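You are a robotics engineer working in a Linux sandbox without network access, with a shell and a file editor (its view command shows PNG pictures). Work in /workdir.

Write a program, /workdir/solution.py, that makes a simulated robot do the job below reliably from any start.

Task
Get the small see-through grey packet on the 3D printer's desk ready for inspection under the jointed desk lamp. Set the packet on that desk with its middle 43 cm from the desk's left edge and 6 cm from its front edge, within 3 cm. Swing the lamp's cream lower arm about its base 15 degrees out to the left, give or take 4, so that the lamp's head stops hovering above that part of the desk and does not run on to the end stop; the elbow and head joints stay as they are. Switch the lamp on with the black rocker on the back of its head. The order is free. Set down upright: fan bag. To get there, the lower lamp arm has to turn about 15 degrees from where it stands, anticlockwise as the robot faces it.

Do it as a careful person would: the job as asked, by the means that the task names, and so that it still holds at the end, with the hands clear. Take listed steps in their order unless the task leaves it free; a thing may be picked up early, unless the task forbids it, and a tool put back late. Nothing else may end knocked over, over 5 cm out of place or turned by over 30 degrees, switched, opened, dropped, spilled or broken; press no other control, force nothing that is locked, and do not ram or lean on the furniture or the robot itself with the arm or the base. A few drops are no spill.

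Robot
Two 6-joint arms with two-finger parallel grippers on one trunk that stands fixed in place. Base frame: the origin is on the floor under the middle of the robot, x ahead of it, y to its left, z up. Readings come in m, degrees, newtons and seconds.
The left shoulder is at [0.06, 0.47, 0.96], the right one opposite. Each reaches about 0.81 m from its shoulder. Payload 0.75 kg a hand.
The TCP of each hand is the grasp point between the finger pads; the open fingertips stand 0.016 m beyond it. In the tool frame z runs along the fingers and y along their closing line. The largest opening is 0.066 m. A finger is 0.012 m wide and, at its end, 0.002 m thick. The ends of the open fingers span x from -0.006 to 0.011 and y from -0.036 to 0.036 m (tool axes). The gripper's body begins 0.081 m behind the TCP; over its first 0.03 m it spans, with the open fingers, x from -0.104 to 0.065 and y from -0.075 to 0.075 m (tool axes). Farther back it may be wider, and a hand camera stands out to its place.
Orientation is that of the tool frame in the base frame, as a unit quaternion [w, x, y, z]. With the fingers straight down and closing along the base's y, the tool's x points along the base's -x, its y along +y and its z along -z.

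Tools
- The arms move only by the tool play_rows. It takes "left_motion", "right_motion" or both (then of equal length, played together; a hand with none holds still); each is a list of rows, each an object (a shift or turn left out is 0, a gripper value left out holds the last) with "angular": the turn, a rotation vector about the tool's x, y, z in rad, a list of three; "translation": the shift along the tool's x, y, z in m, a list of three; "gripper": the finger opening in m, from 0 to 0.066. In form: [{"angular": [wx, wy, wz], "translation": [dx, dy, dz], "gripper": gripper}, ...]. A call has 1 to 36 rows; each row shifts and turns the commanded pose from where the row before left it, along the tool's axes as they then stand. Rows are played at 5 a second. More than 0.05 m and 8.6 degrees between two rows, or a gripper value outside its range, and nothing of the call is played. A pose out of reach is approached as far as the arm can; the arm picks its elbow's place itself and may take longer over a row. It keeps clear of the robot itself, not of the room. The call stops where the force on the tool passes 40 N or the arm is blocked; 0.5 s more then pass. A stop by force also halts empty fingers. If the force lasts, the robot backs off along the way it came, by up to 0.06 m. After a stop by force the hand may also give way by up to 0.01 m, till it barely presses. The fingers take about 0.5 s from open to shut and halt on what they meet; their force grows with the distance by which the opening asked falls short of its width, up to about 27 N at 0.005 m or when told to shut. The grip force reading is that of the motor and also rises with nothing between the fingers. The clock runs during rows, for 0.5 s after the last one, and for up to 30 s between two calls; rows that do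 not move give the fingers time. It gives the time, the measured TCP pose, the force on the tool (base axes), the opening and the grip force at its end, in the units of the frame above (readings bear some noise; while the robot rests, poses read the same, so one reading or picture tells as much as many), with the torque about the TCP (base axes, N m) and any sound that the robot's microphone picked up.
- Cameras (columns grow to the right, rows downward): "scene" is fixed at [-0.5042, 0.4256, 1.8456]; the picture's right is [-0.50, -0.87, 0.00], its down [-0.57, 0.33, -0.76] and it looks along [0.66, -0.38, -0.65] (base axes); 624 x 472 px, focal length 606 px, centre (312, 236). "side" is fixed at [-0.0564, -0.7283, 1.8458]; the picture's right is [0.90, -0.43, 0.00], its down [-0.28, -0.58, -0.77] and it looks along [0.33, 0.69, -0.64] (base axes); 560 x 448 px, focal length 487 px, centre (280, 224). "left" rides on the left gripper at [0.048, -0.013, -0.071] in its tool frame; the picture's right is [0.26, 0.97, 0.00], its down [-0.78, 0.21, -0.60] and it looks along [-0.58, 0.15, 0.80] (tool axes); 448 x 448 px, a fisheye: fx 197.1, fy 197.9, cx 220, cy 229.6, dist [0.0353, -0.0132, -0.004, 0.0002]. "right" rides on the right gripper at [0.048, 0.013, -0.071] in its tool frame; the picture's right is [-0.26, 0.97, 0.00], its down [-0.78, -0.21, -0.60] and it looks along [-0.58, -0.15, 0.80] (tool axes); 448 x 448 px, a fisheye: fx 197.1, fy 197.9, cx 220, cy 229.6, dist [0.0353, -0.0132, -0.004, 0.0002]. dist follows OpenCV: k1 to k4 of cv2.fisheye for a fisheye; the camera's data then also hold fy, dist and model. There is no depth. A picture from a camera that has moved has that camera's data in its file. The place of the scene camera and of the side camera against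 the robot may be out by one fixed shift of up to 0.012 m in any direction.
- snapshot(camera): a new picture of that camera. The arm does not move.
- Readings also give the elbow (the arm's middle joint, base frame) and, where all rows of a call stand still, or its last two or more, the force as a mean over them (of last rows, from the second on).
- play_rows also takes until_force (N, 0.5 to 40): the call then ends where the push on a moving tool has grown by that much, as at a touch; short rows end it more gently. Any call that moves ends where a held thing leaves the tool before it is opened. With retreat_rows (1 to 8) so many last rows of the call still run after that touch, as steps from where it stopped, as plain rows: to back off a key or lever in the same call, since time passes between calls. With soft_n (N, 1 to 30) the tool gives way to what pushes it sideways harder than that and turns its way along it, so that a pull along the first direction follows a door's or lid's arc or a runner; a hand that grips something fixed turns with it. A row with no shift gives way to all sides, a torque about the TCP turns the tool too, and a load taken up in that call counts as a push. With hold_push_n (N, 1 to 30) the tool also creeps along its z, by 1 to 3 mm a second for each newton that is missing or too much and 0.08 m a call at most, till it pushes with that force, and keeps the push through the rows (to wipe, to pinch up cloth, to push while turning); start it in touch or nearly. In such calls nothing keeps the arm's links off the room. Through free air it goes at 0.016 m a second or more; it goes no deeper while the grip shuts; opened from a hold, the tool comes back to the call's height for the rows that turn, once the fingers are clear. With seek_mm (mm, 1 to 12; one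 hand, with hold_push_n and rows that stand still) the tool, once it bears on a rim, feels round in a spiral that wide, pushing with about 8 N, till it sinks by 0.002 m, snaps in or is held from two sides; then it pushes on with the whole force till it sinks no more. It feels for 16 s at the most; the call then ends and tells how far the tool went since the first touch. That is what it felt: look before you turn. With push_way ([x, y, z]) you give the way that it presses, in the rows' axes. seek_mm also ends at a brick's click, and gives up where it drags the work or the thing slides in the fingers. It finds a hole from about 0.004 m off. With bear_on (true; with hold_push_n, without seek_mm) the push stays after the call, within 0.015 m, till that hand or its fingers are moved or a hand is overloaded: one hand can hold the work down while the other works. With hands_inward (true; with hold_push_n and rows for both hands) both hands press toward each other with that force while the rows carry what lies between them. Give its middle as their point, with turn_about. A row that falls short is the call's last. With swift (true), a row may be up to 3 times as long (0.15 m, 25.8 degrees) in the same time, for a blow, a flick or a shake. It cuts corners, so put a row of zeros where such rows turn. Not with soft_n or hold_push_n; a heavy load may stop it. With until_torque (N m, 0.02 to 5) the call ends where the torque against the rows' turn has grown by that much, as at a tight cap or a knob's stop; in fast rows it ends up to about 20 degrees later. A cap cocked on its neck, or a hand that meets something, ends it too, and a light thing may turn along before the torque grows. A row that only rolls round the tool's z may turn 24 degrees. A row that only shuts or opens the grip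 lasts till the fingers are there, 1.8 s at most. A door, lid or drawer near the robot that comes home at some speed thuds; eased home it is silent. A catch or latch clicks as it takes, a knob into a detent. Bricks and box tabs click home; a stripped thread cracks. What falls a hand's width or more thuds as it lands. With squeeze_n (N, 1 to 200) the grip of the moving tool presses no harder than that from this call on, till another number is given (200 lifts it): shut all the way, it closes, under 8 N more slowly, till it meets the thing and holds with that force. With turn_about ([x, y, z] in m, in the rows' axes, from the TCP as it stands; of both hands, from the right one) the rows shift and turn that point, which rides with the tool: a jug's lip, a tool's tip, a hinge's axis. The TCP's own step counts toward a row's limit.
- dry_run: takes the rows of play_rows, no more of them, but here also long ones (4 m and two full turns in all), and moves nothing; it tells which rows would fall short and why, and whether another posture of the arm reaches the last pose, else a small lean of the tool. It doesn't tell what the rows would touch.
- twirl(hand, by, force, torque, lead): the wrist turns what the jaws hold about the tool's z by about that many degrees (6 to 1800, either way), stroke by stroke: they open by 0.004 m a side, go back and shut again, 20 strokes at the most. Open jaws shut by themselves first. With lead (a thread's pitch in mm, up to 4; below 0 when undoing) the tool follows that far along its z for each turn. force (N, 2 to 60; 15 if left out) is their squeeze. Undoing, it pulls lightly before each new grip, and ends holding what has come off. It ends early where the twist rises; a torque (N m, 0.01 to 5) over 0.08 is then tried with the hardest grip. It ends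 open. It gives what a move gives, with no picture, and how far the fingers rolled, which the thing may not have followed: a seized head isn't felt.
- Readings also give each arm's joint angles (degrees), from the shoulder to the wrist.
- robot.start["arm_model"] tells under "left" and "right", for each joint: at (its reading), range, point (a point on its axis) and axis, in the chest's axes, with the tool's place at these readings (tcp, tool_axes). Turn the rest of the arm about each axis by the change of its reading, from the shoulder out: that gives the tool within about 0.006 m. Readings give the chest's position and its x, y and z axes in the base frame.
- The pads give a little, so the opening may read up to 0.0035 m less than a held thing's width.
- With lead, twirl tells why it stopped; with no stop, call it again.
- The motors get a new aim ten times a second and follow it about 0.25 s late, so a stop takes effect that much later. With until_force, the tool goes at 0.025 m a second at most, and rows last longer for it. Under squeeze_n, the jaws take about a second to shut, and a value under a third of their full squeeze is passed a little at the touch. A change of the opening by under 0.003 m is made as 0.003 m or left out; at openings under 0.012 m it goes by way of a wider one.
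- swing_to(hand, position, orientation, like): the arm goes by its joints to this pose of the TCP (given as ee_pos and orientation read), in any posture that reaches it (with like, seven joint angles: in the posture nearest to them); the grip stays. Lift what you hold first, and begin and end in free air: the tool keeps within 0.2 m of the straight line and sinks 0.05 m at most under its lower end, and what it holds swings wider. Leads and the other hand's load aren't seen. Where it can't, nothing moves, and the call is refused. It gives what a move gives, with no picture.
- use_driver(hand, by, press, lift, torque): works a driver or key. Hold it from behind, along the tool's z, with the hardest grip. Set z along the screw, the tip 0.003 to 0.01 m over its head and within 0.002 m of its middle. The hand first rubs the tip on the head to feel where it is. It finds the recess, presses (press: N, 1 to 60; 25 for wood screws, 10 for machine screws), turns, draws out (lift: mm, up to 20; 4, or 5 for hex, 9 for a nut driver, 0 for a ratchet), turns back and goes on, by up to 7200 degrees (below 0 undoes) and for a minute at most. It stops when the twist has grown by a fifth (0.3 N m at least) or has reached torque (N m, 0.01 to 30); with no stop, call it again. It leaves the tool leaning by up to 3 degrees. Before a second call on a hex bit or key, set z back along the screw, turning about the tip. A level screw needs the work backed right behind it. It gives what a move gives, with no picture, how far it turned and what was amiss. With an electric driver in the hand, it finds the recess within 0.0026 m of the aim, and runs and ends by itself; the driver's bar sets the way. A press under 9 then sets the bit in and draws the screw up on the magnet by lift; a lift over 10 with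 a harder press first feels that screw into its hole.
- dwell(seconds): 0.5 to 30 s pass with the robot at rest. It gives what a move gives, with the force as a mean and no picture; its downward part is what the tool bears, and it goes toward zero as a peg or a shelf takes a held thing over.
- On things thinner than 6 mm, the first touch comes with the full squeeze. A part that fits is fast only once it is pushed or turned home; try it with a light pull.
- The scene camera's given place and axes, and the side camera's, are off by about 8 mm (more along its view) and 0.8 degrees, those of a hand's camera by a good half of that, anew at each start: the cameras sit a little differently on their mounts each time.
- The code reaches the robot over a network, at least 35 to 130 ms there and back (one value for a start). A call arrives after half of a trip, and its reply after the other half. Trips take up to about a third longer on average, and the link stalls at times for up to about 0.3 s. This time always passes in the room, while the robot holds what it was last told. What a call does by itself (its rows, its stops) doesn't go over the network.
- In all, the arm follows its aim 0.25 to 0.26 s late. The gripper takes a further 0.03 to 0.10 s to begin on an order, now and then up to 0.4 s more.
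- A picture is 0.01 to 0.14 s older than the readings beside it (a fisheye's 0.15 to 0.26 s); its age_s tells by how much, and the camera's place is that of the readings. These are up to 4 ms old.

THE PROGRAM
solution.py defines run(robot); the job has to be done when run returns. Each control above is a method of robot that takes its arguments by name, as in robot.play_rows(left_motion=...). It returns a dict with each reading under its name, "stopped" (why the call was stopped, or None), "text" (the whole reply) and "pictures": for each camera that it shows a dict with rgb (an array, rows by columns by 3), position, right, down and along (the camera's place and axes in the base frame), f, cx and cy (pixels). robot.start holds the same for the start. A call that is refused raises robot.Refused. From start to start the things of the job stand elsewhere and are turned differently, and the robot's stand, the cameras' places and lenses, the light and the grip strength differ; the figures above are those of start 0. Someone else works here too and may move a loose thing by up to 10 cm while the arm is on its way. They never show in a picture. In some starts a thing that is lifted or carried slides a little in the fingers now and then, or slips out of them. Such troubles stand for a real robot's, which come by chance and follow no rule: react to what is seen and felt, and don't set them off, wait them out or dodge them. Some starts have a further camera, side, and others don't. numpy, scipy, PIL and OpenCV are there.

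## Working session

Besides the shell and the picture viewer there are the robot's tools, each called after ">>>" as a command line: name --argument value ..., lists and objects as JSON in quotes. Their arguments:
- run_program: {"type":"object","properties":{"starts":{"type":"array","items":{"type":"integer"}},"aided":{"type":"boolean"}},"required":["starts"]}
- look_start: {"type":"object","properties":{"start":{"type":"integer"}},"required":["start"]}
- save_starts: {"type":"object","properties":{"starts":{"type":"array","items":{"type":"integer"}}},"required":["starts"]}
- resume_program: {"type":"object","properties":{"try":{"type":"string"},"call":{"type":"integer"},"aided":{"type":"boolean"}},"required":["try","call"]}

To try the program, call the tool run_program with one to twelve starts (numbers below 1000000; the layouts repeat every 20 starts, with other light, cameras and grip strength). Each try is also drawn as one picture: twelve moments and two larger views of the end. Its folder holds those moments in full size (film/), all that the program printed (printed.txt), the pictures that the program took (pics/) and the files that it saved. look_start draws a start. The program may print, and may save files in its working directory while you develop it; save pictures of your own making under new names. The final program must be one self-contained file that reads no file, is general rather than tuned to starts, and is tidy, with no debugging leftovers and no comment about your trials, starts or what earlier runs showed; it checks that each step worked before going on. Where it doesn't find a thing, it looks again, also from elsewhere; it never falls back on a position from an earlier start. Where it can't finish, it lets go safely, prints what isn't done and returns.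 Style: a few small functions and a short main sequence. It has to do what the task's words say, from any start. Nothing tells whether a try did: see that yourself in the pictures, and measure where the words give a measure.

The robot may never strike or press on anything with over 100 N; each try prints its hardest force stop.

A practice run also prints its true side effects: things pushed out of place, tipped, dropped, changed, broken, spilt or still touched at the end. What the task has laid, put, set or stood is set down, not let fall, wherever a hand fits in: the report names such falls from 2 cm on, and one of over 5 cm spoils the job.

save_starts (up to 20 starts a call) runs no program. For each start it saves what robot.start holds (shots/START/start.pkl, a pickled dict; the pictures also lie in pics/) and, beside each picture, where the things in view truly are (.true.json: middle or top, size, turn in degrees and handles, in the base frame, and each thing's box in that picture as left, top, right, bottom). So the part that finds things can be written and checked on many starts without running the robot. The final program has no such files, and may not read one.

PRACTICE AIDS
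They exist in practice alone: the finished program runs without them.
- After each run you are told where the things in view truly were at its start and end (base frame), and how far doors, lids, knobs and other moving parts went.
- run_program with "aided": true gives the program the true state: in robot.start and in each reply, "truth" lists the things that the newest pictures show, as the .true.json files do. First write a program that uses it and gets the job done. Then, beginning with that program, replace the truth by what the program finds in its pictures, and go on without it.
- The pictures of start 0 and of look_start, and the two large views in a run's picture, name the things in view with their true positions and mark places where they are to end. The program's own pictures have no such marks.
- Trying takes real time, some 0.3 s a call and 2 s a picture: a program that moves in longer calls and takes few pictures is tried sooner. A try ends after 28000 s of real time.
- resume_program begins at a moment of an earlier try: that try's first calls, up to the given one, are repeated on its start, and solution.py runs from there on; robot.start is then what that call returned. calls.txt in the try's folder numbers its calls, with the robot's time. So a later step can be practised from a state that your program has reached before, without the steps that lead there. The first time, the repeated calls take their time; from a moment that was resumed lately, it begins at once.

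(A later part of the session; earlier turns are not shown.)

```bash
cd /workdir && cat final.py
```

```text
"""Sets the packet on the printer's desk, swings the desk lamp over it and switches the lamp on.

The left hand moves the packet and presses the rocker; the right hand turns the lamp's arm.
Each thing is found with the camera of the hand that is to touch it. Metres and degrees.
"""
import contextlib

import cv2
import numpy as np
from scipy.spatial.transform import Rotation

X, Y, Z = np.eye(3)

GOAL = np.array([0.06, -0.43, 0])           # the packet's place, from the desk's front left corner
SWING = 15                                  # the lower lamp arm's turn to the left

DESK_Z = 0.75
FREE_DEPTH = 0.125                          # bare wood between the desk's front edge and the printer
PACKET_RADIUS = 0.023
GRASP_HEIGHT = 0.022
LAMP_END = np.array([0.05, -0.78, 0.052])   # from that corner: the end of the desk that bears the lamp
BARS = np.array([0.014, -0.007, 0.23])      # from the lamp's base joint, z along its lower arm: the grip
HEAD = np.array([-0.103, 0.423, 0.297])     # in the same axes: the back of its head

OPEN = 0.066
OVERVIEW = np.array([0.22, 0.47, 1.10])     # the left hand's lookout; the right hand's lies opposite
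FINGERTIPS = np.array([0.006, 0, 0.016])    # the end of the shut fingers, in tool axes
FINGER_OUTLINE = np.array([[16.7, 46.1, -14], [10.6, 33.5, 16], [1.9, 33, 16], [-6.6, 33, -30]]) / 1000
FINGER_PIXELS = [[(0, 165), (170, 160), (160, 215), (95, 448), (0, 448)],
                 [(270, 192), (448, 235), (448, 448), (295, 448)]]


class Failed(Exception):
    """A step could not be finished."""


def unit(vectors):
    return vectors / np.linalg.norm(vectors, axis=-1, keepdims=True)


def grid(*ranges):
    return np.stack(np.meshgrid(*ranges, indexing="ij"), -1)


def turn(axis, degrees):
    return Rotation.from_rotvec(np.multiply.outer(degrees, axis), degrees=True).as_matrix()


def pointing(tilt, heading=0):
    """Tool axes with the fingers tilted from straight down toward a heading, closing sideways."""
    return turn(Z, heading) @ turn(Y, 180 - tilt)


class View:
    """A hand camera's fisheye picture, with the camera's axes levelled on the room's edges."""

    def __init__(self, picture):
        self.rgb = picture["rgb"].astype(np.float32)
        self.position = np.array(picture["position"])
        self.axes = np.array([picture[key] for key in ("right", "down", "along")])
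        self.focal = np.array([picture["f"], picture["fy"]])
        self.centre = np.array([picture["cx"], picture["cy"]])
        self.dist = np.append(picture["dist"][::-1], 1.0)
        self.skew = self.find_skew()
        self.axes = self.axes @ self.skew.T

    def rays(self, pixels):
        flat = (pixels - self.centre) / self.focal
        angle = bent = np.linalg.norm(flat, axis=-1, keepdims=True)
        for _ in range(8):
            angle = bent / np.polyval(self.dist, angle ** 2)
        return np.concatenate([unit(flat) * np.sin(angle), np.cos(angle)], -1) @ self.axes

    def sample(self, image, points):
        """The image's values where these points of the room show; NaN outside the lens."""
        local = (points - self.position) @ self.axes.T
        off_axis = np.linalg.norm(local[..., :2], axis=-1, keepdims=True) + 1e-9
        angle = np.arctan2(off_axis, local[..., 2:])
        bent = angle * np.polyval(self.dist, angle ** 2)
        pixels = (self.centre + self.focal * bent * local[..., :2] / off_axis).astype(np.float32)
        values = cv2.remap(image, pixels.reshape(len(pixels), -1, 2), None, cv2.INTER_LINEAR)
        return np.where(bent[..., 0] * self.focal[0] < 215, values.reshape(points.shape[:-1]), np.nan)

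    def find_skew(self):
        """The turn that sets most straight edges in the picture parallel to the room's axes."""
        grey = (255 * (self.rgb.mean(2) / 255) ** 0.6).astype(np.uint8)
        grey = cv2.resize(grey, None, fx=2, fy=2, interpolation=cv2.INTER_CUBIC)
        ends = cv2.createLineSegmentDetector().detect(grey)[0].reshape(-1, 2, 2) / 2 - 0.25
        length = np.linalg.norm(ends[:, 0] - ends[:, 1], axis=1)
        inside = (np.linalg.norm(ends - self.centre, axis=2) < 212) & (ends[..., 1] < 395)
        keep = (length > 10) & inside.all(1)
        rays, length = self.rays(ends[keep]), length[keep]
        normals = unit(np.cross(rays[:, 0], rays[:, 1]))
        guesses = Rotation.from_rotvec(grid(*[range(-9, 10)] * 3).reshape(-1, 3), degrees=True).as_matrix()
        misses = np.abs(guesses @ normals.T).min(1)
        skew = guesses[(np.exp(-(misses / 0.018) ** 2) @ length).argmax()]
        spread = np.hypot(0.003, 0.3 / length)
        for _ in range(10):
            turned = normals @ skew.T
            axis = np.eye(3)[np.abs(turned).argmin(1)]
            miss = (turned * axis).sum(1)
            weight = 1 / spread / (1 + (miss / spread / 2) ** 2)
            step = np.linalg.lstsq(np.cross(turned, axis) * weight[:, None], -miss * weight, rcond=None)[0]
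            skew = Rotation.from_rotvec(step).as_matrix() @ skew
        return skew


class Hand:
    """One arm. Its poses are the readings, turned about its camera by the skew last seen."""

    def __init__(self, robot, side):
        self.robot, self.side, self.reply = robot, side, robot.start
        self.skew, self.mount = np.eye(3), np.zeros(3)
        self.home = OVERVIEW * [1, 1 if side == "left" else -1, 1]
        position, axes = self.reading()
        self.camera = (robot.start["pictures"][side]["position"] - position) @ axes

    def read(self, name):
        return self.reply[f"{self.side}_{name}"]

    def reading(self):
        return np.array(self.read("ee_pos")), Rotation.from_quat(np.roll(self.read("orientation"), -1)).as_matrix()

    def pose(self):
        position, axes = self.reading()
        return position + (axes - self.skew @ axes) @ self.camera, self.skew @ axes

    def play(self, rows, **options):
        try:
            self.reply = self.robot.play_rows(**{f"{self.side}_motion": rows}, **options)
        except self.robot.Refused as refusal:
            raise Failed(f"a move was refused: {refusal}")
        if self.reply["stopped"] and "until_force" not in options:
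            raise Failed(self.reply["stopped"])

    def move(self, position, axes, step=0.03, **options):
        """Goes straight from the measured pose to this one, so each move makes up for the lag of the last."""
        start, start_axes = self.reading()
        end_axes = self.skew.T @ axes
        shift = position + (axes - end_axes) @ self.camera - start
        swing = Rotation.from_matrix(start_axes.T @ end_axes).as_rotvec()
        count = int(min(33, max(np.linalg.norm(shift) / step, np.linalg.norm(swing) / 0.12))) + 1
        along = shift / count @ start_axes
        rows = [{"angular": list(swing / count),
                 "translation": list(along @ Rotation.from_rotvec(swing * k / count).as_matrix())}
                for k in range(count)]
        self.play(rows + [{"translation": [0, 0, 0]}] * 2, **options)

    def grip(self, opening, force=200):
        self.play([{"gripper": opening}] * 3, squeeze_n=force)
        return self.read("gripper_width")

    def withdraw(self, distance):
        """Lets go and backs away along the fingers."""
        self.grip(OPEN)
        position, axes = self.pose()
        for part in (0.3, 1):
            self.move(position - part * distance * axes[:, 2], axes, 0.015)

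    def park(self):
        self.move(self.home - 0.05 * X, pointing(20))

    def look(self):
        view = View(self.robot.snapshot(camera=self.side)["pictures"][self.side])
        view.position += self.reading()[1] @ self.mount
        self.skew = view.skew
        return view

    def calibrate(self):
        """Measures how far the camera sits off its given place; only the fingers stay dark in every view."""
        brightest = self.robot.start["pictures"][self.side]["rgb"].max(2)
        for tilt, heading in ((5, 30), (35, 20), (35, -20), (5, -30), (20, 0)):
            self.move(self.home, pointing(tilt, heading))
            view = self.look()
            brightest = np.maximum(brightest, view.rgb.max(2))
        self.mount = find_mount(view, brightest, *self.pose())
        self.camera += self.mount


def find_mount(view, image, position, axes):
    """The shift of the camera, in tool axes, that lays the open fingers' outline on the dark shapes."""
    light = cv2.GaussianBlur(np.log(image + 10), (0, 0), 0.7)
    shifts = grid(*[np.linspace(-0.015, 0.015, 31)] * 3).reshape(-1, 3)
    score = 0
    for side in (1, -1):
        corners = position + FINGER_OUTLINE * [1, side, 1] @ axes.T
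        edges = np.linspace(corners[:-1], corners[1:], 9)
        outward = side * 0.001 * unit(np.cross(edges - view.position, np.diff(corners, axis=0)))
        points = edges - (shifts @ axes.T)[:, None, None]
        contrast = view.sample(light, points + outward) - view.sample(light, points - outward)
        score += np.nan_to_num(contrast).clip(-0.5, 0.5).mean((1, 2))
    return shifts[score > score.max() - 0.05].mean(0) if score.max() > 0.6 else np.zeros(3)


def find_corner(view):
    """The desk's front left corner, where its red wood ends in both directions, or None."""
    cell = 0.002
    ground = grid(np.arange(0.1, 0.6, cell), np.arange(0.1, 1.0, cell), [DESK_Z])[:, :, 0]
    wood = np.nan_to_num(view.sample(view.rgb[..., 0] - view.rgb[..., 2], ground))

    def mean(x0, x1, y0, y1):
        return np.roll(cv2.blur(wood, (y1 - y0, x1 - x0), anchor=(0, 0)), (-x0, -y0), (0, 1))

    front = mean(0, 5, -120, 0) - mean(-5, 0, -120, 0)
    left = mean(0, 40, -5, 0) - mean(0, 40, 0, 5)
    score = np.sqrt(front.clip(0) * left.clip(0)) / np.percentile(wood, 90)
    best = np.unravel_index(score.argmax(), score.shape)
    return ground[best] - [cell / 2, cell / 2, 0] if score.max() > 0.3 else None


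def find_packet(view, corner, least_score):
    """The foot of the round grey thing with bare wood all about it, or None."""
    red = cv2.GaussianBlur(np.log((view.rgb[..., 0] + 4) / (view.rgb[..., 2] + 4)), (0, 0), 1)
    cv2.fillPoly(red, [np.array(finger) for finger in FINGER_PIXELS], np.nan)
    places = corner + grid(np.arange(0, FREE_DEPTH - 0.012, 0.002), -np.arange(0.21, 0.62, 0.002), [0]).reshape(-1, 3)
    spokes = turn(Z, np.arange(0, 360, 22.5))[:, :, 0]
    away = unit((places - view.position) * [1, 1, 0]) @ spokes.T
    spokes = spokes + 0.65 * away[..., None] * Z       # the outline runs from the near foot up to the far shoulder
    radii = np.array([7, 12, 16, 19, 21, 26, 30, 34]) / 1000
    points = (places + 0.65 * PACKET_RADIUS * Z)[:, None, None] + radii[:, None, None] * spokes[:, None]
    values = view.sample(red, points)
    rays = points - view.position
    depth = view.position[0] - corner[0] + rays[..., 0] * (DESK_Z - view.position[2]) / rays[..., 2]
    over_wood = np.isfinite(values) & (depth > 0) & (depth < FREE_DEPTH)
    grey = np.nan_to_num(np.clip((np.median(values[over_wood]) - values - 0.1) / 0.3, 0, 1), nan=1)
    inner = radii < PACKET_RADIUS
    score = (2 * (grey - 1) + over_wood)[:, inner].mean((1, 2)) - (grey * over_wood)[:, ~inner].mean((1, 2))
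    return places[score.argmax()] if score.max() > least_score else None


def find_bar(view, near):
    """Normal of the plane through the camera and the cream bar that rises near this point, or None."""
    light = cv2.GaussianBlur(np.log(view.rgb.min(2) + 10), (0, 0), 0.7)
    feet = near + np.outer(np.arange(-0.12, 0.12, 0.002), Y)[:, None]
    ways = turn(X, np.arange(0, 45, 0.5)) @ Z
    lines = feet[:, :, None] + ways[:, None] * np.linspace(0.05, 0.29, 17)[:, None]
    normals = unit(np.cross(ways, feet - view.position))
    right, right_in, left_in, left = (view.sample(light, lines + offset * normals[:, :, None])
                                      for offset in (-0.0095, -0.002, 0.002, 0.0095))
    contrast = 2 * np.minimum(right_in - right, left_in - left)
    bright = 2 * (np.minimum(right_in, left_in) - np.percentile(light, 99) + 0.8)
    score = np.nan_to_num(contrast.clip(0, 1) * bright.clip(0, 1)).mean(2)
    return unit(normals[score > 0.9 * score.max()].mean(0)) if score.max() > 0.45 else None


def rocker_pattern():
    """The dark rocker and the nine slots round it, at 0.5 mm a pixel, and the part of it to compare."""
    down, right = np.moveaxis(grid(*[np.arange(-20, 20.5, 0.5)] * 2), -1, 0)
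    radius, angle = np.hypot(down, right), np.degrees(np.arctan2(down, right))
    slots = (radius * np.radians(np.abs((angle + 20) % 40 - 20)) < 0.9) & (radius > 9) & (radius < 17)
    past_rim = np.maximum(np.abs(right) - 6.5, np.abs(down) - 11)
    pattern = cv2.GaussianBlur(np.float32(slots | (past_rim < 0)), (0, 0), 1.2)
    return pattern, np.float32((radius < 20) & (past_rim > -1.5))


def find_rocker(view, near, head, reach):
    """The middle of that pattern, on a face with the head's axes, or None; its size tells how far off it is."""
    pattern, mask = rocker_pattern()
    dark, window = -np.log(view.rgb.mean(2) + 10), np.ones((31, 31))
    steps = np.arange(-reach - 0.02, reach + 0.02, 0.0005)
    plane = grid(steps, -steps) @ head[:, :2].T
    best, rocker = 0.5, None
    for depth in np.arange(-0.03, 0.03, 0.002):
        points = near + depth * unit(near - view.position) + plane
        image = np.nan_to_num(view.sample(dark, points))
        image -= cv2.dilate(cv2.erode(cv2.GaussianBlur(image, (0, 0), 1.5), window), window)
        fit = np.nan_to_num(cv2.matchTemplate(image, pattern, cv2.TM_CCOEFF_NORMED, mask=mask), posinf=0)
        _, score, _, (column, row) = cv2.minMaxLoc(fit)
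        if score > best:
            best, rocker = score, points[row + len(mask) // 2, column + len(mask) // 2]
    return rocker


def survey_desk(hand):
    """The desk's corner and the packet's foot, from one picture that shows both."""
    for offset in ([0, 0, 0], [0, -0.07, -0.05], [0.03, 0.03, -0.08], [0, -0.05, -0.12]):
        hand.move(hand.home + offset, pointing(20))
        view = hand.look()
        corner = find_corner(view)
        packet = None if corner is None else find_packet(view, corner, 0.1)
        if packet is not None:
            return corner, packet
    raise Failed("the packet was not found on the desk")


def hover(hand, corner, y):
    hand.move(np.array([corner[0] + 0.01, y, DESK_Z + 0.19]), pointing(20, 12))


def pick_packet(hand, corner, packet):
    """Closes in on the packet, looking anew at each stage, and grips it."""
    tilt = np.clip(450 * (packet[0] - corner[0]), 15, 42)    # keeps the wrist off the printer's frame
    axes = pointing(tilt, 12)
    hover(hand, corner, packet[1])
    for distance in (0.10, 0.06, 0.04):
        hand.move(packet + GRASP_HEIGHT * Z - distance * axes[:, 2], axes, 0.02)
        seen = find_packet(hand.look(), corner, 0.2)
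        if seen is None or np.linalg.norm(seen - packet) > 0.025:
            raise Failed("the packet is no longer where it was")
        packet = seen
    for distance in (0.02, 0):
        hand.move(packet + GRASP_HEIGHT * Z - distance * axes[:, 2], axes, 0.01)
    if hand.grip(0, 12) < 0.03:
        raise Failed("the fingers did not get hold of the packet")


def carry_packet(hand, goal):
    """Carries the packet just clear of the desk and lowers it at the goal."""
    start, axes = hand.pose()
    end, lift = np.append(goal[:2], start[2]), 0.009 * Z
    for point in (start + lift, start + lift, (start + end) / 2 + lift, end + lift, end + lift / 3, end):
        hand.move(point, axes, 0.008)
        if hand.read("gripper_width") < 0.028:
            raise Failed("the packet is slipping")


def place_packet(hand):
    """Moves the packet until it is seen at its place; gives the desk's corner."""
    corner, packet = survey_desk(hand)
    for _ in range(6):
        try:
            pick_packet(hand, corner, packet)
            carry_packet(hand, corner + GOAL)
            set_down = True
        except Failed as trouble:
            print(f"Looking again: {trouble}")
            set_down = False
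        hand.withdraw(0.1)
        hover(hand, corner, hand.pose()[0][1])
        corner, packet = survey_desk(hand)
        if set_down and np.linalg.norm(packet - corner - GOAL) < 0.02:
            return corner
    raise Failed("the packet is not at its place")


def survey_lamp(hand, pivot, lean):
    """Refines a guess of the lamp's base joint and its lower arm's lean to the right, till three views agree."""
    depth, height, planes = pivot[0], 0.18, []
    for heading in (5, 20, -10, 15, -5, 10, -15):
        axes = turn(X, lean) @ pointing(50, heading)
        hand.move(pivot + turn(X, lean) @ BARS - 0.16 * axes[:, 2], axes)
        view = hand.look()
        normal = find_bar(view, pivot)
        if normal is None:
            continue
        planes = planes[-2:] + [np.append(normal, normal @ view.position)]
        leans = [np.degrees(np.arctan2(plane[2], plane[1])) for plane in planes]
        rows = np.array(planes + [np.append(Z, pivot[2] + height), 0.1 * np.append(X, depth)])
        middle, lean = np.linalg.lstsq(rows[:, :3], rows[:, 3], rcond=None)[0], np.mean(leans)
        pivot = np.array([depth, middle[1] + height * np.tan(np.radians(lean)), pivot[2]])
        if len(planes) == 3 and np.ptp(leans) < 3 and abs(middle[0] - depth) < 0.04:
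            return np.append(middle[0], pivot[1:]), lean
    raise Failed("the lamp's lower arm was not found")


def turn_arm(hand, pivot, lean, degrees):
    """Grips the lamp's lower arm and leads it round its base joint, to the left."""
    bars, axes = pivot + turn(X, lean) @ BARS, turn(X, lean) @ pointing(70)
    for distance in (0.11, 0.06):
        hand.move(bars - distance * axes[:, 2], axes, 0.02)
        hand.look()
    for distance in (0.03, 0):
        hand.move(bars - distance * axes[:, 2], axes, 0.02)
    if not 0.006 < hand.grip(0, 15) < 0.04:
        raise Failed("the fingers did not get hold of the lamp's arm")
    position, axes = hand.pose()
    for part in (0.2, 0.4, 0.6, 0.8, 1, 1):
        swing = turn(X, -part * degrees)
        hand.move(pivot + swing @ (position - pivot), swing @ axes, 0.005)


def swing_lamp(hand, corner):
    """Turns the lower arm until it is seen at its aim; gives its base joint and its lean."""
    pivot, lean = survey_lamp(hand, corner + LAMP_END, 20)
    wanted = lean - SWING
    for _ in range(3):
        try:
            turn_arm(hand, pivot, lean, lean - wanted)
        except Failed as trouble:
            print(f"Looking again: {trouble}")
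        hand.withdraw(0.12)
        pivot, lean = survey_lamp(hand, pivot, wanted)
        if abs(lean - wanted) < 2:
            return pivot, lean
    raise Failed(f"the lamp's lower arm stands {abs(lean - wanted):.0f} degrees from its aim")


def face_rocker(hand, guess, head, axes):
    """Closes in on the back of the lamp's head; gives the rocker's middle and the last view."""
    for aside in (0, 0.025, -0.025):
        rocker = guess + aside * axes[:, 1]
        for distance, reach in ((0.11, 0.05), (0.08, 0.02), (0.06, 0.02)):
            hand.move(rocker - axes @ [0.012, 0, distance], axes)
            view = hand.look()
            rocker = find_rocker(view, rocker, head, reach)
            if rocker is None:
                break
        else:
            return rocker, view
    raise Failed("the rocker was not found")


def switch_on(hand, pivot, lean):
    """Presses the rocker's raised upper half with the shut fingertips until the lamp lights the desk."""
    rocker = pivot + turn(X, lean) @ HEAD
    head = turn(X, lean - 29) @ pointing(57)    # x runs down the rocker, z into the head
    axes = head @ turn(Y, 7)
    for up, left, force in ((5.5, 0, 7), (7, 0, 8), (5, 3, 9), (5, -3, 9), (3, 0, 10)):
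        rocker, unlit = face_rocker(hand, rocker, head, axes)
        hand.grip(0)
        touch = rocker + head @ [-up, left, -8] / 1000 - axes @ FINGERTIPS
        for distance in (0.024, 0.014, 0.006):
            hand.move(touch - distance * axes[:, 2], axes, 0.005)
        hand.move(touch + 0.018 * axes[:, 2], axes, 0.002, until_force=force)
        hand.move(touch - 0.036 * axes[:, 2], axes, 0.01)
        hand.grip(OPEN)
        lit = hand.look().rgb.mean() > 1.3 * unlit.rgb.mean()
        hand.move(touch - 0.086 * axes[:, 2], axes)
        if lit:
            return
    raise Failed("the lamp stays dark")


def run(robot):
    left, right = Hand(robot, "left"), Hand(robot, "right")
    to_do = ["set the packet at its place", "swing the lamp's lower arm", "switch the lamp on", "park the hands"]
    try:
        left.calibrate()
        corner = place_packet(left)
        to_do.pop(0)
        left.park()
        right.calibrate()
        pivot, lean = swing_lamp(right, corner)
        to_do.pop(0)
        right.park()
        switch_on(left, pivot, lean)
        to_do.pop(0)
        left.park()
    except Failed as trouble:
        print(f"Stopped: {trouble}. Not done: {', '.join(to_do)}.")
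        for hand in (left, right):
            with contextlib.suppress(Failed):
                hand.withdraw(0.05)
```

```bash
cd /workdir && cat mkdev.py dev.py && cat sm.py sm2.py && ls
```

```text
s=open('final.py').read()
def rep(a,b):
    global s
    assert s.count(a)==1,(a,s.count(a)); s=s.replace(a,b+a)
rep('    return shifts[score >','    note("mount", shifts[score.argmax()] * 1000, score.max())\n')
rep('    return ground[best] -','    note("corner", ground[best], score.max())\n')
rep('    return places[score.argmax()] if','    note("packet", places[score.argmax()], score.max(), score[np.linalg.norm(places - places[score.argmax()], axis=1) > 0.03].max())\n')
rep('    return unit(normals[score >','    _n = unit(normals[score > 0.9 * score.max()].mean(0)); note("bar", np.degrees(np.arctan2(_n[2], _n[1])), score.max(), score[normals @ _n < 0.99].max())\n')
rep('    return rocker\n','    note("rocker", rocker if rocker is not None else np.zeros(3), best)\n')
rep('            return corner, packet\n','            note("off goal", (packet - corner - GOAL) * 1000)\n')
rep('            return np.append(middle[0]','            note("lamp", np.append(middle[0], pivot[1:]), lean)\n')
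rep('    head = turn(X, lean - 29)','    note("rocker guess", rocker)\n')
s=s.replace('lit = hand.look().rgb.mean() > 1.3 * unlit.rgb.mean()','_m = hand.look().rgb.mean(); note("light", unlit.rgb.mean(), _m); lit = _m > 1.3 * unlit.rgb.mean()')
open('solution.py','w').write(s+open('dev.py').read())


# ---- development wrapper ----
import pickle as _pk, traceback as _tb
np.set_printoptions(precision=4, suppress=True, linewidth=200)
_out = open('trace.txt', 'w')
import builtins as _b
def print(*a):
    _b.print(*a, file=_out)
    if str(a[0]).startswith(('Looking', 'Stopped', 'Trace')): _b.print(*[str(x)[:400] for x in a])
_LOG = []; _TR = {}; _N = [0]
def note(*a):
    print('   #', *[np.round(x, 4) if not isinstance(x, str) else x for x in a])
def _tell(r):
    out = []
    for t in r.get('truth') or []:
        if t['name'] in ('fan bag', 'lower lamp arm', 'upper lamp arm', 'desk lamp head', 'desk lamp switch'):
            v = {k: t[k] for k in (('centre', 'tilt', 'yaw') if t['name'] == 'fan bag' else ('pivot', 'now') if t['name'] in ('lower lamp arm', 'desk lamp switch') else ('now',))}
            if _TR.get(t['name']) != v: _TR[t['name']] = v; out.append(f"{t['name']} {list(v.values())}")
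    if out: print('      TRUTH', '; '.join(out))
class _Rec:
    def __init__(s, robot): s.r = robot; s.start = robot.start; s.Refused = robot.Refused; _LOG.append((('start', '', ''), robot.start)); _tell(robot.start)
    def play_rows(s, **k):
        r = s.r.play_rows(**k); _N[0] += 1; _LOG.append((('move', '', str(_N[0])), r)); return r
    def snapshot(s, camera):
        r = s.r.snapshot(camera=camera); _N[0] += 1; _LOG.append((('snap', camera, str(_N[0])), r))
        print(f'{_N[0]:3d} snap', camera, sum(1 for t, _ in _LOG if t[0] == 'snap') - 1); _tell(r); return r
    def __getattr__(s, n): return getattr(s.r, n)
_move, _grip, _look = Hand.move, Hand.grip, Hand.look
def _extra(h): return [l for l in h.reply['text'].split('\n') if l and not l.startswith(('left', 'right', 'chest', 'time'))]
def _mv(h, position, axes, *a, **k):
    try: _move(h, position, axes, *a, **k)
    finally: _pr(h, position, axes)
def _pr(h, position, axes):
    p, A = h.pose(); ok = None
    print(f'{_N[0]:3d} {h.side[0]} to', np.round(position, 3), 'err', ((p - position) * 1000).round(1), 'rot %.1f' % np.degrees(Rotation.from_matrix(A @ axes.T).magnitude()),
          'q', np.round(h.reply[h.side + '_joint angles']).astype(int)[[0, 1, 3, 4, 5, 6]], 'F', np.round(h.read('contact_force')), 'w', h.read('gripper_width'), 't', h.reply['time'], h.reply['stopped'] or '', _extra(h) or '')
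    _tell(h.reply); return ok
def _gr(h, *a, **k):
    w = _grip(h, *a, **k); print(f'{_N[0]:3d} {h.side[0]} grip', a, w, h.read('finger_force'), h.pose()[0], h.reply['stopped'] or '', _extra(h) or ''); _tell(h.reply); return w
def _lk(h):
    v = _look(h); print('      skew', Rotation.from_matrix(v.skew).as_rotvec(degrees=True).round(1), 'tcp', h.pose()[0]); return v
Hand.move, Hand.grip, Hand.look = _mv, _gr, _lk
_run = run
def run(robot):
    try: _run(_Rec(robot))
    except Exception: print(_tb.format_exc())
    finally:
        _pk.dump(_LOG, open('log.pkl', 'wb')); _out.close()
import sys,glob,re
for d in sorted(glob.glob(f'runs/{sys.argv[1]}*')):
    try: L=open(d+'/trace.txt').read().split('\n')
    except FileNotFoundError: continue
    def g(k): return [re.sub(r'\s+',' ',l.split('# '+k,1)[1]).strip() for l in L if '# '+k in l]
    last=lambda k,n=-1,f='%.2f':' '.join(f%float(x.replace(']',' ').split()[n]) for x in g(k))
    print(d[5:], '| mount',' ; '.join(re.sub(r'(\.\d\d?)\d*',r'\1',x) for x in g('mount')))
    print('   corner',last('corner'),'| packet',last('packet',-2),'| off',' '.join(re.sub(r'\.\d*','',x) for x in g('off goal')),'| grips',' '.join(l.split(')')[1].split()[0] for l in L if ' grip (0, ' in l))
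    print('   bar',last('bar',-2),'/',last('bar'),'| leans',last('bar',0,'%.1f'),'| lamp',' ; '.join(g('lamp')))
    print('   rocker',last('rocker [',-1),'| light',' ; '.join('%.2f'%(float(x.split()[1])/float(x.split()[0])) for x in g('light')),'|',[l[:70] for l in L if l.startswith(('Looking','Stopped','Trace'))])
import sys,glob,re,ast,numpy as np
np.set_printoptions(precision=1,suppress=True)
for d in sorted(sum([glob.glob(f'runs/{a}*') for a in sys.argv[1:]],[])):
    L=open(d+'/trace.txt').read().split('\n'); T=[]; g=None; ws=[]; bag=None; rel=''; held=False; Fz=[]
    for l in L:
        m=re.search(r'fan bag (\[\[.*?\], .*?\])',l)
        if m: bag=ast.literal_eval(m.group(1)); T.append(bag)
        if ' l grip (0, 12)' in l:
            p=np.array(re.search(r'\[(.*?)\]',l).group(1).split(),float); g=(p-bag[0])*1000; held=True; ws.append(l.split(')')[1].split()[0]); n0=len(T)
        elif held and ' l to ' in l: ws.append(re.search(r' w (\S+)',l).group(1))
        elif held and 'l grip (0.066' in l: held=False; rel=f'release z {bag[0][2]} tilt {bag[1]}'
    print(d[5:],'tcp-bag',g,'zs',[round((t[0][2]-0.773)*1000) for t in T[n0:]],'tilt',[t[1] for t in T[n0:]],'w',ws[0],ws[-1])
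ba.pkl
ba.py
ba2.py
camtrue.py
core.py
core_v1.py
dev.py
ex1.py
ex2.py
exlib.py
final.py
fing.npy
geo.py
kin.py
lev.py
lv.py
mkdev.py
mont.py
p2.py
p3.py
pics
plan.py
runs
shots
sm.py
sm2.py
solution.py
start0
startlev.pkl
summ.py
t1.py
t10.py
t11.py
t12.py
t13.py
t14.py
t15.py
t16.py
t17.py
t18.py
t2.py
t3.py
t4.py
t5.py
t6.py
t7.py
t8.py
t9.py
tri.py
view
vis.py
```

>>> run_program --starts '[52,53,54,55]' --aided true

```text
start 52: the program ran to its end; ended at 129 s after 90 calls; force stops 0; side effects: none; picture: runs/009_start52/film.png
truly, at the start (base frame, m): fan bag middle [0.342, 0.348, 0.773], turned 99.0 degrees; printer desk top [0.363, 0.2, 0.75], turned -90.0 degrees; lower lamp arm middle [0.347, -0.164, 0.962], turned to 8.0 degrees (shut -12.0, open 25.0); desk lamp switch middle [0.245, 0.148, 1.267], turned to -12.0 degrees (shut -12.0, open 12.0); left belt knob middle [0.396, 0.385, 1.247], turned to 180.0 degrees (shut 0.0, open 270.0); printer power switch middle [0.525, 0.443, 1.152], turned to 12.0 degrees (shut -12.0, open 12.0); blue filament middle [0.634, 0.473, 1.148]; mounted spool middle [0.625, 0.52, 1.097], turned to -0.0 degrees (shut 0.0, open 360.0); desk lamp head middle [0.307, 0.143, 1.228], turned to -0.0 degrees (shut -35.0, open 35.0); remote control middle [0.625, 0.656, 1.194], turned -90.0 degrees; red screwdriver middle [0.415, -0.43, 0.747], turned -90.0 degrees; long red screwdriver middle [0.462, -0.43, 0.734], turned -60.0 degrees; upper lamp arm middle [0.347, -0.074, 1.165], turned to -8.0 degrees (shut -10.0, open 40.0); joystick module middle [0.39, 0.504, 0.779], turned -118.0 degrees; grey screwdriver middle [0.463, -0.474, 0.732], turned -30.0 degrees; tweezers leg middle [0.34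, 0.405, 0.755], turned to 4.2 degrees (shut 0.0, open 4.0)
truly, at the end (base frame, m): fan bag middle [0.366, 0.262, 0.773], turned 97.0 degrees; printer desk top [0.363, 0.2, 0.75], turned -90.0 degrees; lower lamp arm middle [0.347, -0.12, 0.979], turned to -6.8 degrees (shut -12.0, open 25.0); desk lamp switch middle [0.246, 0.26, 1.19], turned to 12.0 degrees (shut -12.0, open 12.0); desk lamp head middle [0.307, 0.245, 1.153], turned to -0.4 degrees (shut -35.0, open 35.0); left belt knob middle [0.396, 0.385, 1.247], turned to 180.0 degrees (shut 0.0, open 270.0); printer power switch middle [0.525, 0.443, 1.152], turned to 12.0 degrees (shut -12.0, open 12.0); tweezers leg middle [0.34, 0.405, 0.755], turned to 4.2 degrees (shut 0.0, open 4.0); red screwdriver middle [0.415, -0.43, 0.747], turned -90.0 degrees; steel tweezers middle [0.347, 0.411, 0.751], turned -141.0 degrees; joystick module middle [0.39, 0.504, 0.779], turned -118.0 degrees; long red screwdriver middle [0.462, -0.43, 0.734], turned -60.0 degrees; grey screwdriver middle [0.463, -0.474, 0.732], turned -30.0 degrees; blank plastic card middle [0.381, 0.606, 0.75], turned -116.0 degrees
truly, parts that move: lower lamp arm turns from -12 (shut) to 25 (open) degrees: 8 at the start, -6.8 to 8 on the way, -6.8 at the end; desk lamp switch turns from -12 (shut) to 12 (open) degrees: -12 at the start, -12 to 12 on the way, 12 at the end; left belt knob turns from 0 (shut) to 270 (open) degrees: 180 at the start, 180 to 180 on the way, 180 at the end; printer power switch turns from -12 (shut) to 12 (open) degrees: 12 at the start, 12 to 12 on the way, 12 at the end; mounted spool turns from 0 (shut) to 360 (open) degrees: -0 at the start, -0 to -0 on the way, -0 at the end; desk lamp head turns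 from -35 (shut) to 35 (open) degrees: -0 at the start, -0.4 to -0 on the way, -0.4 at the end; upper lamp arm turns from -10 (shut) to 40 (open) degrees: -8 at the start, -8.5 to -8 on the way, -8.5 at the end; tweezers leg turns from 0 (shut) to 4 (open) degrees: 4.2 at the start, 4.2 to 4.2 on the way, 4.2 at the end

start 53: the program ran to its end; ended at 122 s after 90 calls; force stops 0; side effects: none; picture: runs/009_start53/film.png
truly, at the start (base frame, m): fan bag middle [0.34, 0.341, 0.773], turned -57.0 degrees; printer desk top [0.363, 0.2, 0.75], turned -90.0 degrees; lower lamp arm middle [0.347, -0.164, 0.962], turned to 8.0 degrees (shut -12.0, open 25.0); desk lamp switch middle [0.245, 0.148, 1.267], turned to -12.0 degrees (shut -12.0, open 12.0); left belt knob middle [0.396, 0.385, 1.247], turned to 180.0 degrees (shut 0.0, open 270.0); printer power switch middle [0.525, 0.443, 1.152], turned to 12.0 degrees (shut -12.0, open 12.0); blue filament middle [0.634, 0.473, 1.148]; mounted spool middle [0.625, 0.52, 1.097], turned to -0.0 degrees (shut 0.0, open 360.0); desk lamp head middle [0.307, 0.143, 1.228], turned to -0.0 degrees (shut -35.0, open 35.0); remote control middle [0.625, 0.656, 1.194], turned -90.0 degrees; red screwdriver middle [0.415, -0.43, 0.747], turned -90.0 degrees; printer ok button middle [0.656, 0.56, 1.284], slid to -0.0 (shut 0.0, open 0.002); long red screwdriver middle [0.462, -0.43, 0.734], turned -60.0 degrees; upper lamp arm middle [0.347, -0.074, 1.165], turned to -8.0 degrees (shut -10.0, open 40.0); joystick module middle [0.39, 0.504, 0.779], turned -118.0 degrees; grey screwdriver middle [0.463, -0.474, 0.732], turned -30.0 degrees
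truly, at the end (base frame, m): fan bag middle [0.358, 0.265, 0.773], turned -58.0 degrees; printer desk top [0.363, 0.2, 0.75], turned -90.0 degrees; lower lamp arm middle [0.347, -0.119, 0.979], turned to -7.2 degrees (shut -12.0, open 25.0); desk lamp switch middle [0.246, 0.263, 1.188], turned to 12.0 degrees (shut -12.0, open 12.0); desk lamp head middle [0.307, 0.247, 1.152], turned to -0.4 degrees (shut -35.0, open 35.0); left belt knob middle [0.396, 0.385, 1.247], turned to 180.0 degrees (shut 0.0, open 270.0); tweezers leg middle [0.34, 0.405, 0.755], turned to 4.2 degrees (shut 0.0, open 4.0); steel tweezers middle [0.347, 0.411, 0.751], turned -141.0 degrees; red screwdriver middle [0.415, -0.43, 0.747], turned -90.0 degrees; joystick module middle [0.39, 0.504, 0.779], turned -118.0 degrees; long red screwdriver middle [0.462, -0.43, 0.734], turned -60.0 degrees; blank plastic card middle [0.381, 0.606, 0.75], turned -116.0 degrees; grey screwdriver middle [0.463, -0.474, 0.732], turned -30.0 degrees
truly, parts that move: lower lamp arm turns from -12 (shut) to 25 (open) degrees: 8 at the start, -7.2 to 8 on the way, -7.2 at the end; desk lamp switch turns from -12 (shut) to 12 (open) degrees: -12 at the start, -12 to 12 on the way, 12 at the end; left belt knob turns from 0 (shut) to 270 (open) degrees: 180 at the start, 180 to 180 on the way, 180 at the end; printer power switch turns from -12 (shut) to 12 (open) degrees: 12 at the start, 12 to 12 on the way, 12 at the end; mounted spool turns from 0 (shut) to 360 (open) degrees: -0 at the start, -0 to -0 on the way, -0 at the end; desk lamp head turns from -35 (shut) to 35 (open) degrees: -0 at the start, -0.4 to -0 on the way, -0.4 at the end; printer ok button slides from 0 (shut) to 2 (open) mm: -0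 at the start, -0 to -0 on the way, -0 at the end; upper lamp arm turns from -10 (shut) to 40 (open) degrees: -8 at the start, -8.4 to -8 on the way, -8.4 at the end

start 54: the program ran to its end; ended at 126 s after 90 calls; force stops 0; side effects: none; picture: runs/009_start54/film.png
truly, at the start (base frame, m): fan bag middle [0.383, 0.337, 0.773], turned 87.0 degrees; printer desk top [0.363, 0.2, 0.75], turned -90.0 degrees; lower lamp arm middle [0.347, -0.164, 0.962], turned to 8.0 degrees (shut -12.0, open 25.0); desk lamp switch middle [0.245, 0.148, 1.267], turned to -12.0 degrees (shut -12.0, open 12.0); left belt knob middle [0.396, 0.385, 1.247], turned to 180.0 degrees (shut 0.0, open 270.0); printer power switch middle [0.525, 0.443, 1.152], turned to 12.0 degrees (shut -12.0, open 12.0); blue filament middle [0.634, 0.473, 1.148]; mounted spool middle [0.625, 0.52, 1.097], turned to -0.0 degrees (shut 0.0, open 360.0); desk lamp head middle [0.307, 0.143, 1.228], turned to -0.0 degrees (shut -35.0, open 35.0); remote control middle [0.625, 0.656, 1.194], turned -90.0 degrees; printer menu dial middle [0.649, 0.525, 1.303], turned to 0.0 degrees (shut 0.0, open 300.0); red screwdriver middle [0.415, -0.43, 0.747], turned -90.0 degrees; long red screwdriver middle [0.462, -0.43, 0.734], turned -60.0 degrees; upper lamp arm middle [0.347, -0.074, 1.165], turned to -8.0 degrees (shut -10.0, open 40.0); joystick module middle [0.39, 0.504, 0.779], turned -118.0 degrees; grey screwdriver middle [0.463, -0.474, 0.732], turned -30.0 degrees
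truly, at the end (base frame, m): fan bag middle [0.371, 0.269, 0.773], turned 94.0 degrees; printer desk top [0.363, 0.2, 0.75], turned -90.0 degrees; lower lamp arm middle [0.347, -0.118, 0.979], turned to -7.6 degrees (shut -12.0, open 25.0); desk lamp switch middle [0.246, 0.266, 1.183], turned to 12.0 degrees (shut -12.0, open 12.0); desk lamp head middle [0.307, 0.25, 1.147], turned to -0.4 degrees (shut -35.0, open 35.0); left belt knob middle [0.396, 0.385, 1.247], turned to 180.0 degrees (shut 0.0, open 270.0); printer power switch middle [0.525, 0.443, 1.152], turned to 12.0 degrees (shut -12.0, open 12.0); tweezers leg middle [0.34, 0.405, 0.755], turned to 4.2 degrees (shut 0.0, open 4.0); steel tweezers middle [0.347, 0.411, 0.751], turned -141.0 degrees; red screwdriver middle [0.415, -0.43, 0.747], turned -90.0 degrees; joystick module middle [0.39, 0.504, 0.779], turned -118.0 degrees; long red screwdriver middle [0.462, -0.43, 0.734], turned -60.0 degrees; blank plastic card middle [0.381, 0.606, 0.75], turned -116.0 degrees; grey screwdriver middle [0.463, -0.474, 0.732], turned -30.0 degrees
truly, parts that move: lower lamp arm turns from -12 (shut) to 25 (open) degrees: 8 at the start, -7.6 to 8.2 on the way, -7.6 at the end; desk lamp switch turns from -12 (shut) to 12 (open) degrees: -12 at the start, -12 to 12 on the way, 12 at the end; left belt knob turns from 0 (shut) to 270 (open) degrees: 180 at the start, 180 to 180 on the way, 180 at the end; printer power switch turns from -12 (shut) to 12 (open) degrees: 12 at the start, 12 to 12 on the way, 12 at the end; mounted spool turns from 0 (shut) to 360 (open) degrees: -0 at the start, -0 to -0 on the way, -0 at the end; desk lamp head turns from -35 (shut) to 35 (open) degrees: -0 at the start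, -0.4 to -0 on the way, -0.4 at the end; printer menu dial turns from 0 (shut) to 300 (open) degrees: 0 at the start, 0 to 0 on the way, 0 at the end; upper lamp arm turns from -10 (shut) to 40 (open) degrees: -8 at the start, -8.7 to -8 on the way, -8.7 at the end

start 55: the program ran to its end; ended at 135 s after 90 calls; force stops 0; side effects: none; picture: runs/009_start55/film.png
truly, at the start (base frame, m): fan bag middle [0.342, 0.293, 0.773], turned 19.0 degrees; printer desk top [0.313, 0.15, 0.75], turned -90.0 degrees; lower lamp arm middle [0.297, -0.214, 0.962], turned to 8.0 degrees (shut -12.0, open 25.0); desk lamp switch middle [0.195, 0.098, 1.267], turned to -12.0 degrees (shut -12.0, open 12.0); left belt knob middle [0.346, 0.335, 1.247], turned to 180.0 degrees (shut 0.0, open 270.0); printer power switch middle [0.475, 0.393, 1.152], turned to 12.0 degrees (shut -12.0, open 12.0); mounted spool middle [0.575, 0.47, 1.097], turned to -0.0 degrees (shut 0.0, open 360.0); blue filament middle [0.584, 0.423, 1.148]; remote control middle [0.575, 0.606, 1.194], turned -90.0 degrees; upper lamp arm middle [0.297, -0.124, 1.165], turned to -8.0 degrees (shut -10.0, open 40.0); red screwdriver middle [0.365, -0.48, 0.747], turned -90.0 degrees; long red screwdriver middle [0.412, -0.48, 0.734], turned -60.0 degrees; right belt knob middle [0.347, -0.11, 1.247], turned to 180.0 degrees (shut 0.0, open 270.0); desk lamp head middle [0.257, 0.093, 1.228], turned to -0.0 degrees (shut -35.0, open 35.0); joystick module middle [0.34, 0.454, 0.779], turned -118.0 degrees; grey screwdriver middle [0.413, -0.524, 0.732], turned -30.0 degrees
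truly, at the end (base frame, m): fan bag middle [0.305, 0.218, 0.773], turned 19.0 degrees; printer desk top [0.313, 0.15, 0.75], turned -90.0 degrees; lower lamp arm middle [0.297, -0.169, 0.979], turned to -7.1 degrees (shut -12.0, open 25.0); desk lamp switch middle [0.196, 0.212, 1.187], turned to 12.0 degrees (shut -12.0, open 12.0); left belt knob middle [0.346, 0.335, 1.247], turned to 180.0 degrees (shut 0.0, open 270.0); desk lamp head middle [0.257, 0.197, 1.15], turned to -0.5 degrees (shut -35.0, open 35.0); red screwdriver middle [0.365, -0.48, 0.747], turned -90.0 degrees; long red screwdriver middle [0.412, -0.48, 0.734], turned -60.0 degrees; joystick module middle [0.34, 0.454, 0.779], turned -118.0 degrees; tweezers leg middle [0.29, 0.355, 0.755], turned to 4.2 degrees (shut 0.0, open 4.0); steel tweezers middle [0.297, 0.361, 0.751], turned -141.0 degrees; blank plastic card middle [0.331, 0.556, 0.75], turned -116.0 degrees; grey screwdriver middle [0.413, -0.524, 0.732], turned -30.0 degrees; mounted spool middle [0.575, 0.47, 1.097], turned to -0.0 degrees (shut 0.0, open 360.0); blue filament middle [0.584, 0.423, 1.148]; black hex driver middle [0.46, -0.48, 0.754], turned 150.0 degrees
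truly, parts that move: lower lamp arm turns from -12 (shut) to 25 (open) degrees: 8 at the start, -7.1 to 8.1 on the way, -7.1 at the end; desk lamp switch turns from -12 (shut) to 12 (open) degrees: -12 at the start, -12 to 12 on the way, 12 at the end; left belt knob turns from 0 (shut) to 270 (open) degrees: 180 at the start, 180 to 180 on the way, 180 at the end; printer power switch turns from -12 (shut) to 12 (open) degrees: 12 at the start, 12 to 12 on the way, 12 at the end; mounted spool turns from 0 (shut) to 360 (open) degrees: -0 at the start, -0 to -0 on the way, -0 at the end; upper lamp arm turns from -10 (shut) to 40 (open) degrees: -8 at the start, -8.7 to -8 on the way, -8.7 at the end; right belt knob turns from 0 (shut) to 270 (open) degrees: 180 at the start, 180 to 180 on the way, 180 at the end; desk lamp head turns from -35 (shut) to 35 (open) degrees: -0 at the start, -0.5 to -0 on the way, -0.5 at the end
```

```bash
cd /workdir && python3 sm.py 009; python3 sm2.py 009
```

```text
009_start52 | mount [ 5. 2. -7.] 0.95 ; [ 8. 5. -6.] 0.95
   corner 0.49 0.49 | packet 0.36 0.75 0.72 0.71 0.47 | off [-18 76 0] [ 4 -8 0] | grips 0.0378 0.0218
   bar 0.92 0.87 0.86 0.99 0.97 0.69 / 0.32 0.30 0.32 0.32 0.29 0.34 | leans 28.6 29.0 28.4 13.9 14.4 14.4 | lamp [ 0.3425 -0.0687 0.802 ] 28.6832 ; [ 0.3432 -0.0681 0.802 ] 14.2412
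   rocker 0.93 0.93 0.88 | light 1.86 | []
009_start53 | mount [-4. 1. 2.] 0.84 ; [-2. -4. 9.] 0.98
   corner 0.51 0.50 | packet 0.90 0.82 0.75 0.73 0.83 | off [-20 68 0] [ -2 -10 0] | grips 0.0442 0.023
   bar 0.87 0.91 0.81 0.99 1.00 0.77 / 0.32 0.30 0.31 0.30 0.33 0.33 | leans 28.7 28.7 28.5 14.0 14.0 13.4 | lamp [ 0.3376 -0.0758 0.802 ] 28.6596 ; [ 0.3421 -0.0743 0.802 ] 13.7964
   rocker 0.87 0.89 0.85 | light 1.81 | []
009_start54 | mount [-1. 1. -7.] 0.87 ; [ 4. 2. -4.] 0.97
   corner 0.50 0.51 | packet 0.42 0.75 0.63 0.64 0.39 | off [22 70 0] [6 4 0] | grips 0.0411 0.0203
   bar 0.95 0.90 0.93 0.98 1.00 0.70 / 0.33 0.31 0.32 0.29 0.32 0.32 | leans 29.0 29.0 29.0 13.5 13.5 13.2 | lamp [ 0.3531 -0.07 0.802 ] 29.0003 ; [ 0.3531 -0.0708 0.802 ] 13.373
   rocker 0.93 0.93 0.86 | light 1.97 | []
009_start55 | mount [ 2. -4. 1.] 0.94 ; [ 4. 0. -9.] 0.91
   corner 0.59 0.57 | packet 0.73 0.61 0.53 0.47 0.66 | off [32 76 0] [-4 2 0] | grips 0.0384 0.0221
   bar 0.82 0.85 0.84 0.97 1.00 0.78 / 0.32 0.29 0.31 0.32 0.31 0.34 | leans 28.7 29.0 28.7 13.9 14.1 13.9 | lamp [ 0.2952 -0.1276 0.802 ] 28.8133 ; [ 0.2957 -0.1272 0.802 ] 13.9863
   rocker 0.87 0.90 0.88 | light 1.86 | []
009_start52 tcp-bag [ 1.8  7.1 -2.1] zs [1, 2, 10, 19, 10, 4, 3, 0] tilt [1, 1, 0, 2, 1, 1, 2, 0] w 0.0378 0.0374
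009_start53 tcp-bag [ 3.   1.  -0.9] zs [0, 0, 9, 19, 9, 4, 0, 0] tilt [0, 1, 1, 3, 1, 2, 0, 0] w 0.0442 0.0437
009_start54 tcp-bag [-11.4  -2.4  -2.2] zs [0, 1, 8, 12, 6, 2, 1, 0] tilt [1, 3, 7, 7, 8, 8, 5, 0] w 0.0411 0.0369
009_start55 tcp-bag [ 4.6  2.5 -1.6] zs [0, 1, 9, 16, 12, 4, 0, 0] tilt [0, 1, 0, 2, 1, 1, 1, 0] w 0.0384 0.038
```

View /workdir/runs/009_start55/film.png

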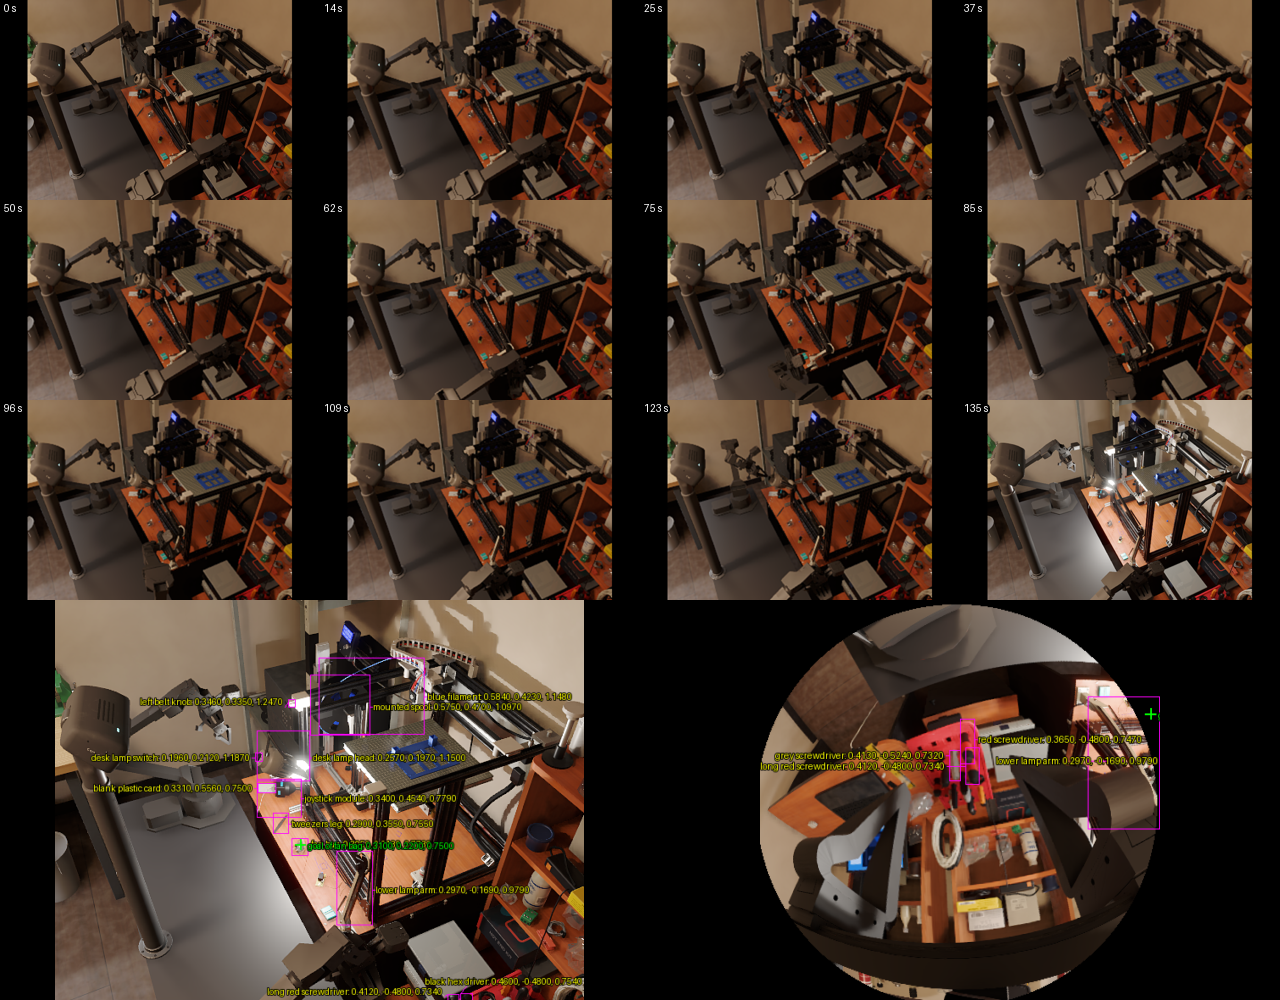

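```bash
cd /workdir && cp final.py solution.py && python3 -m py_compile solution.py && echo ok
```

```text
ok
```

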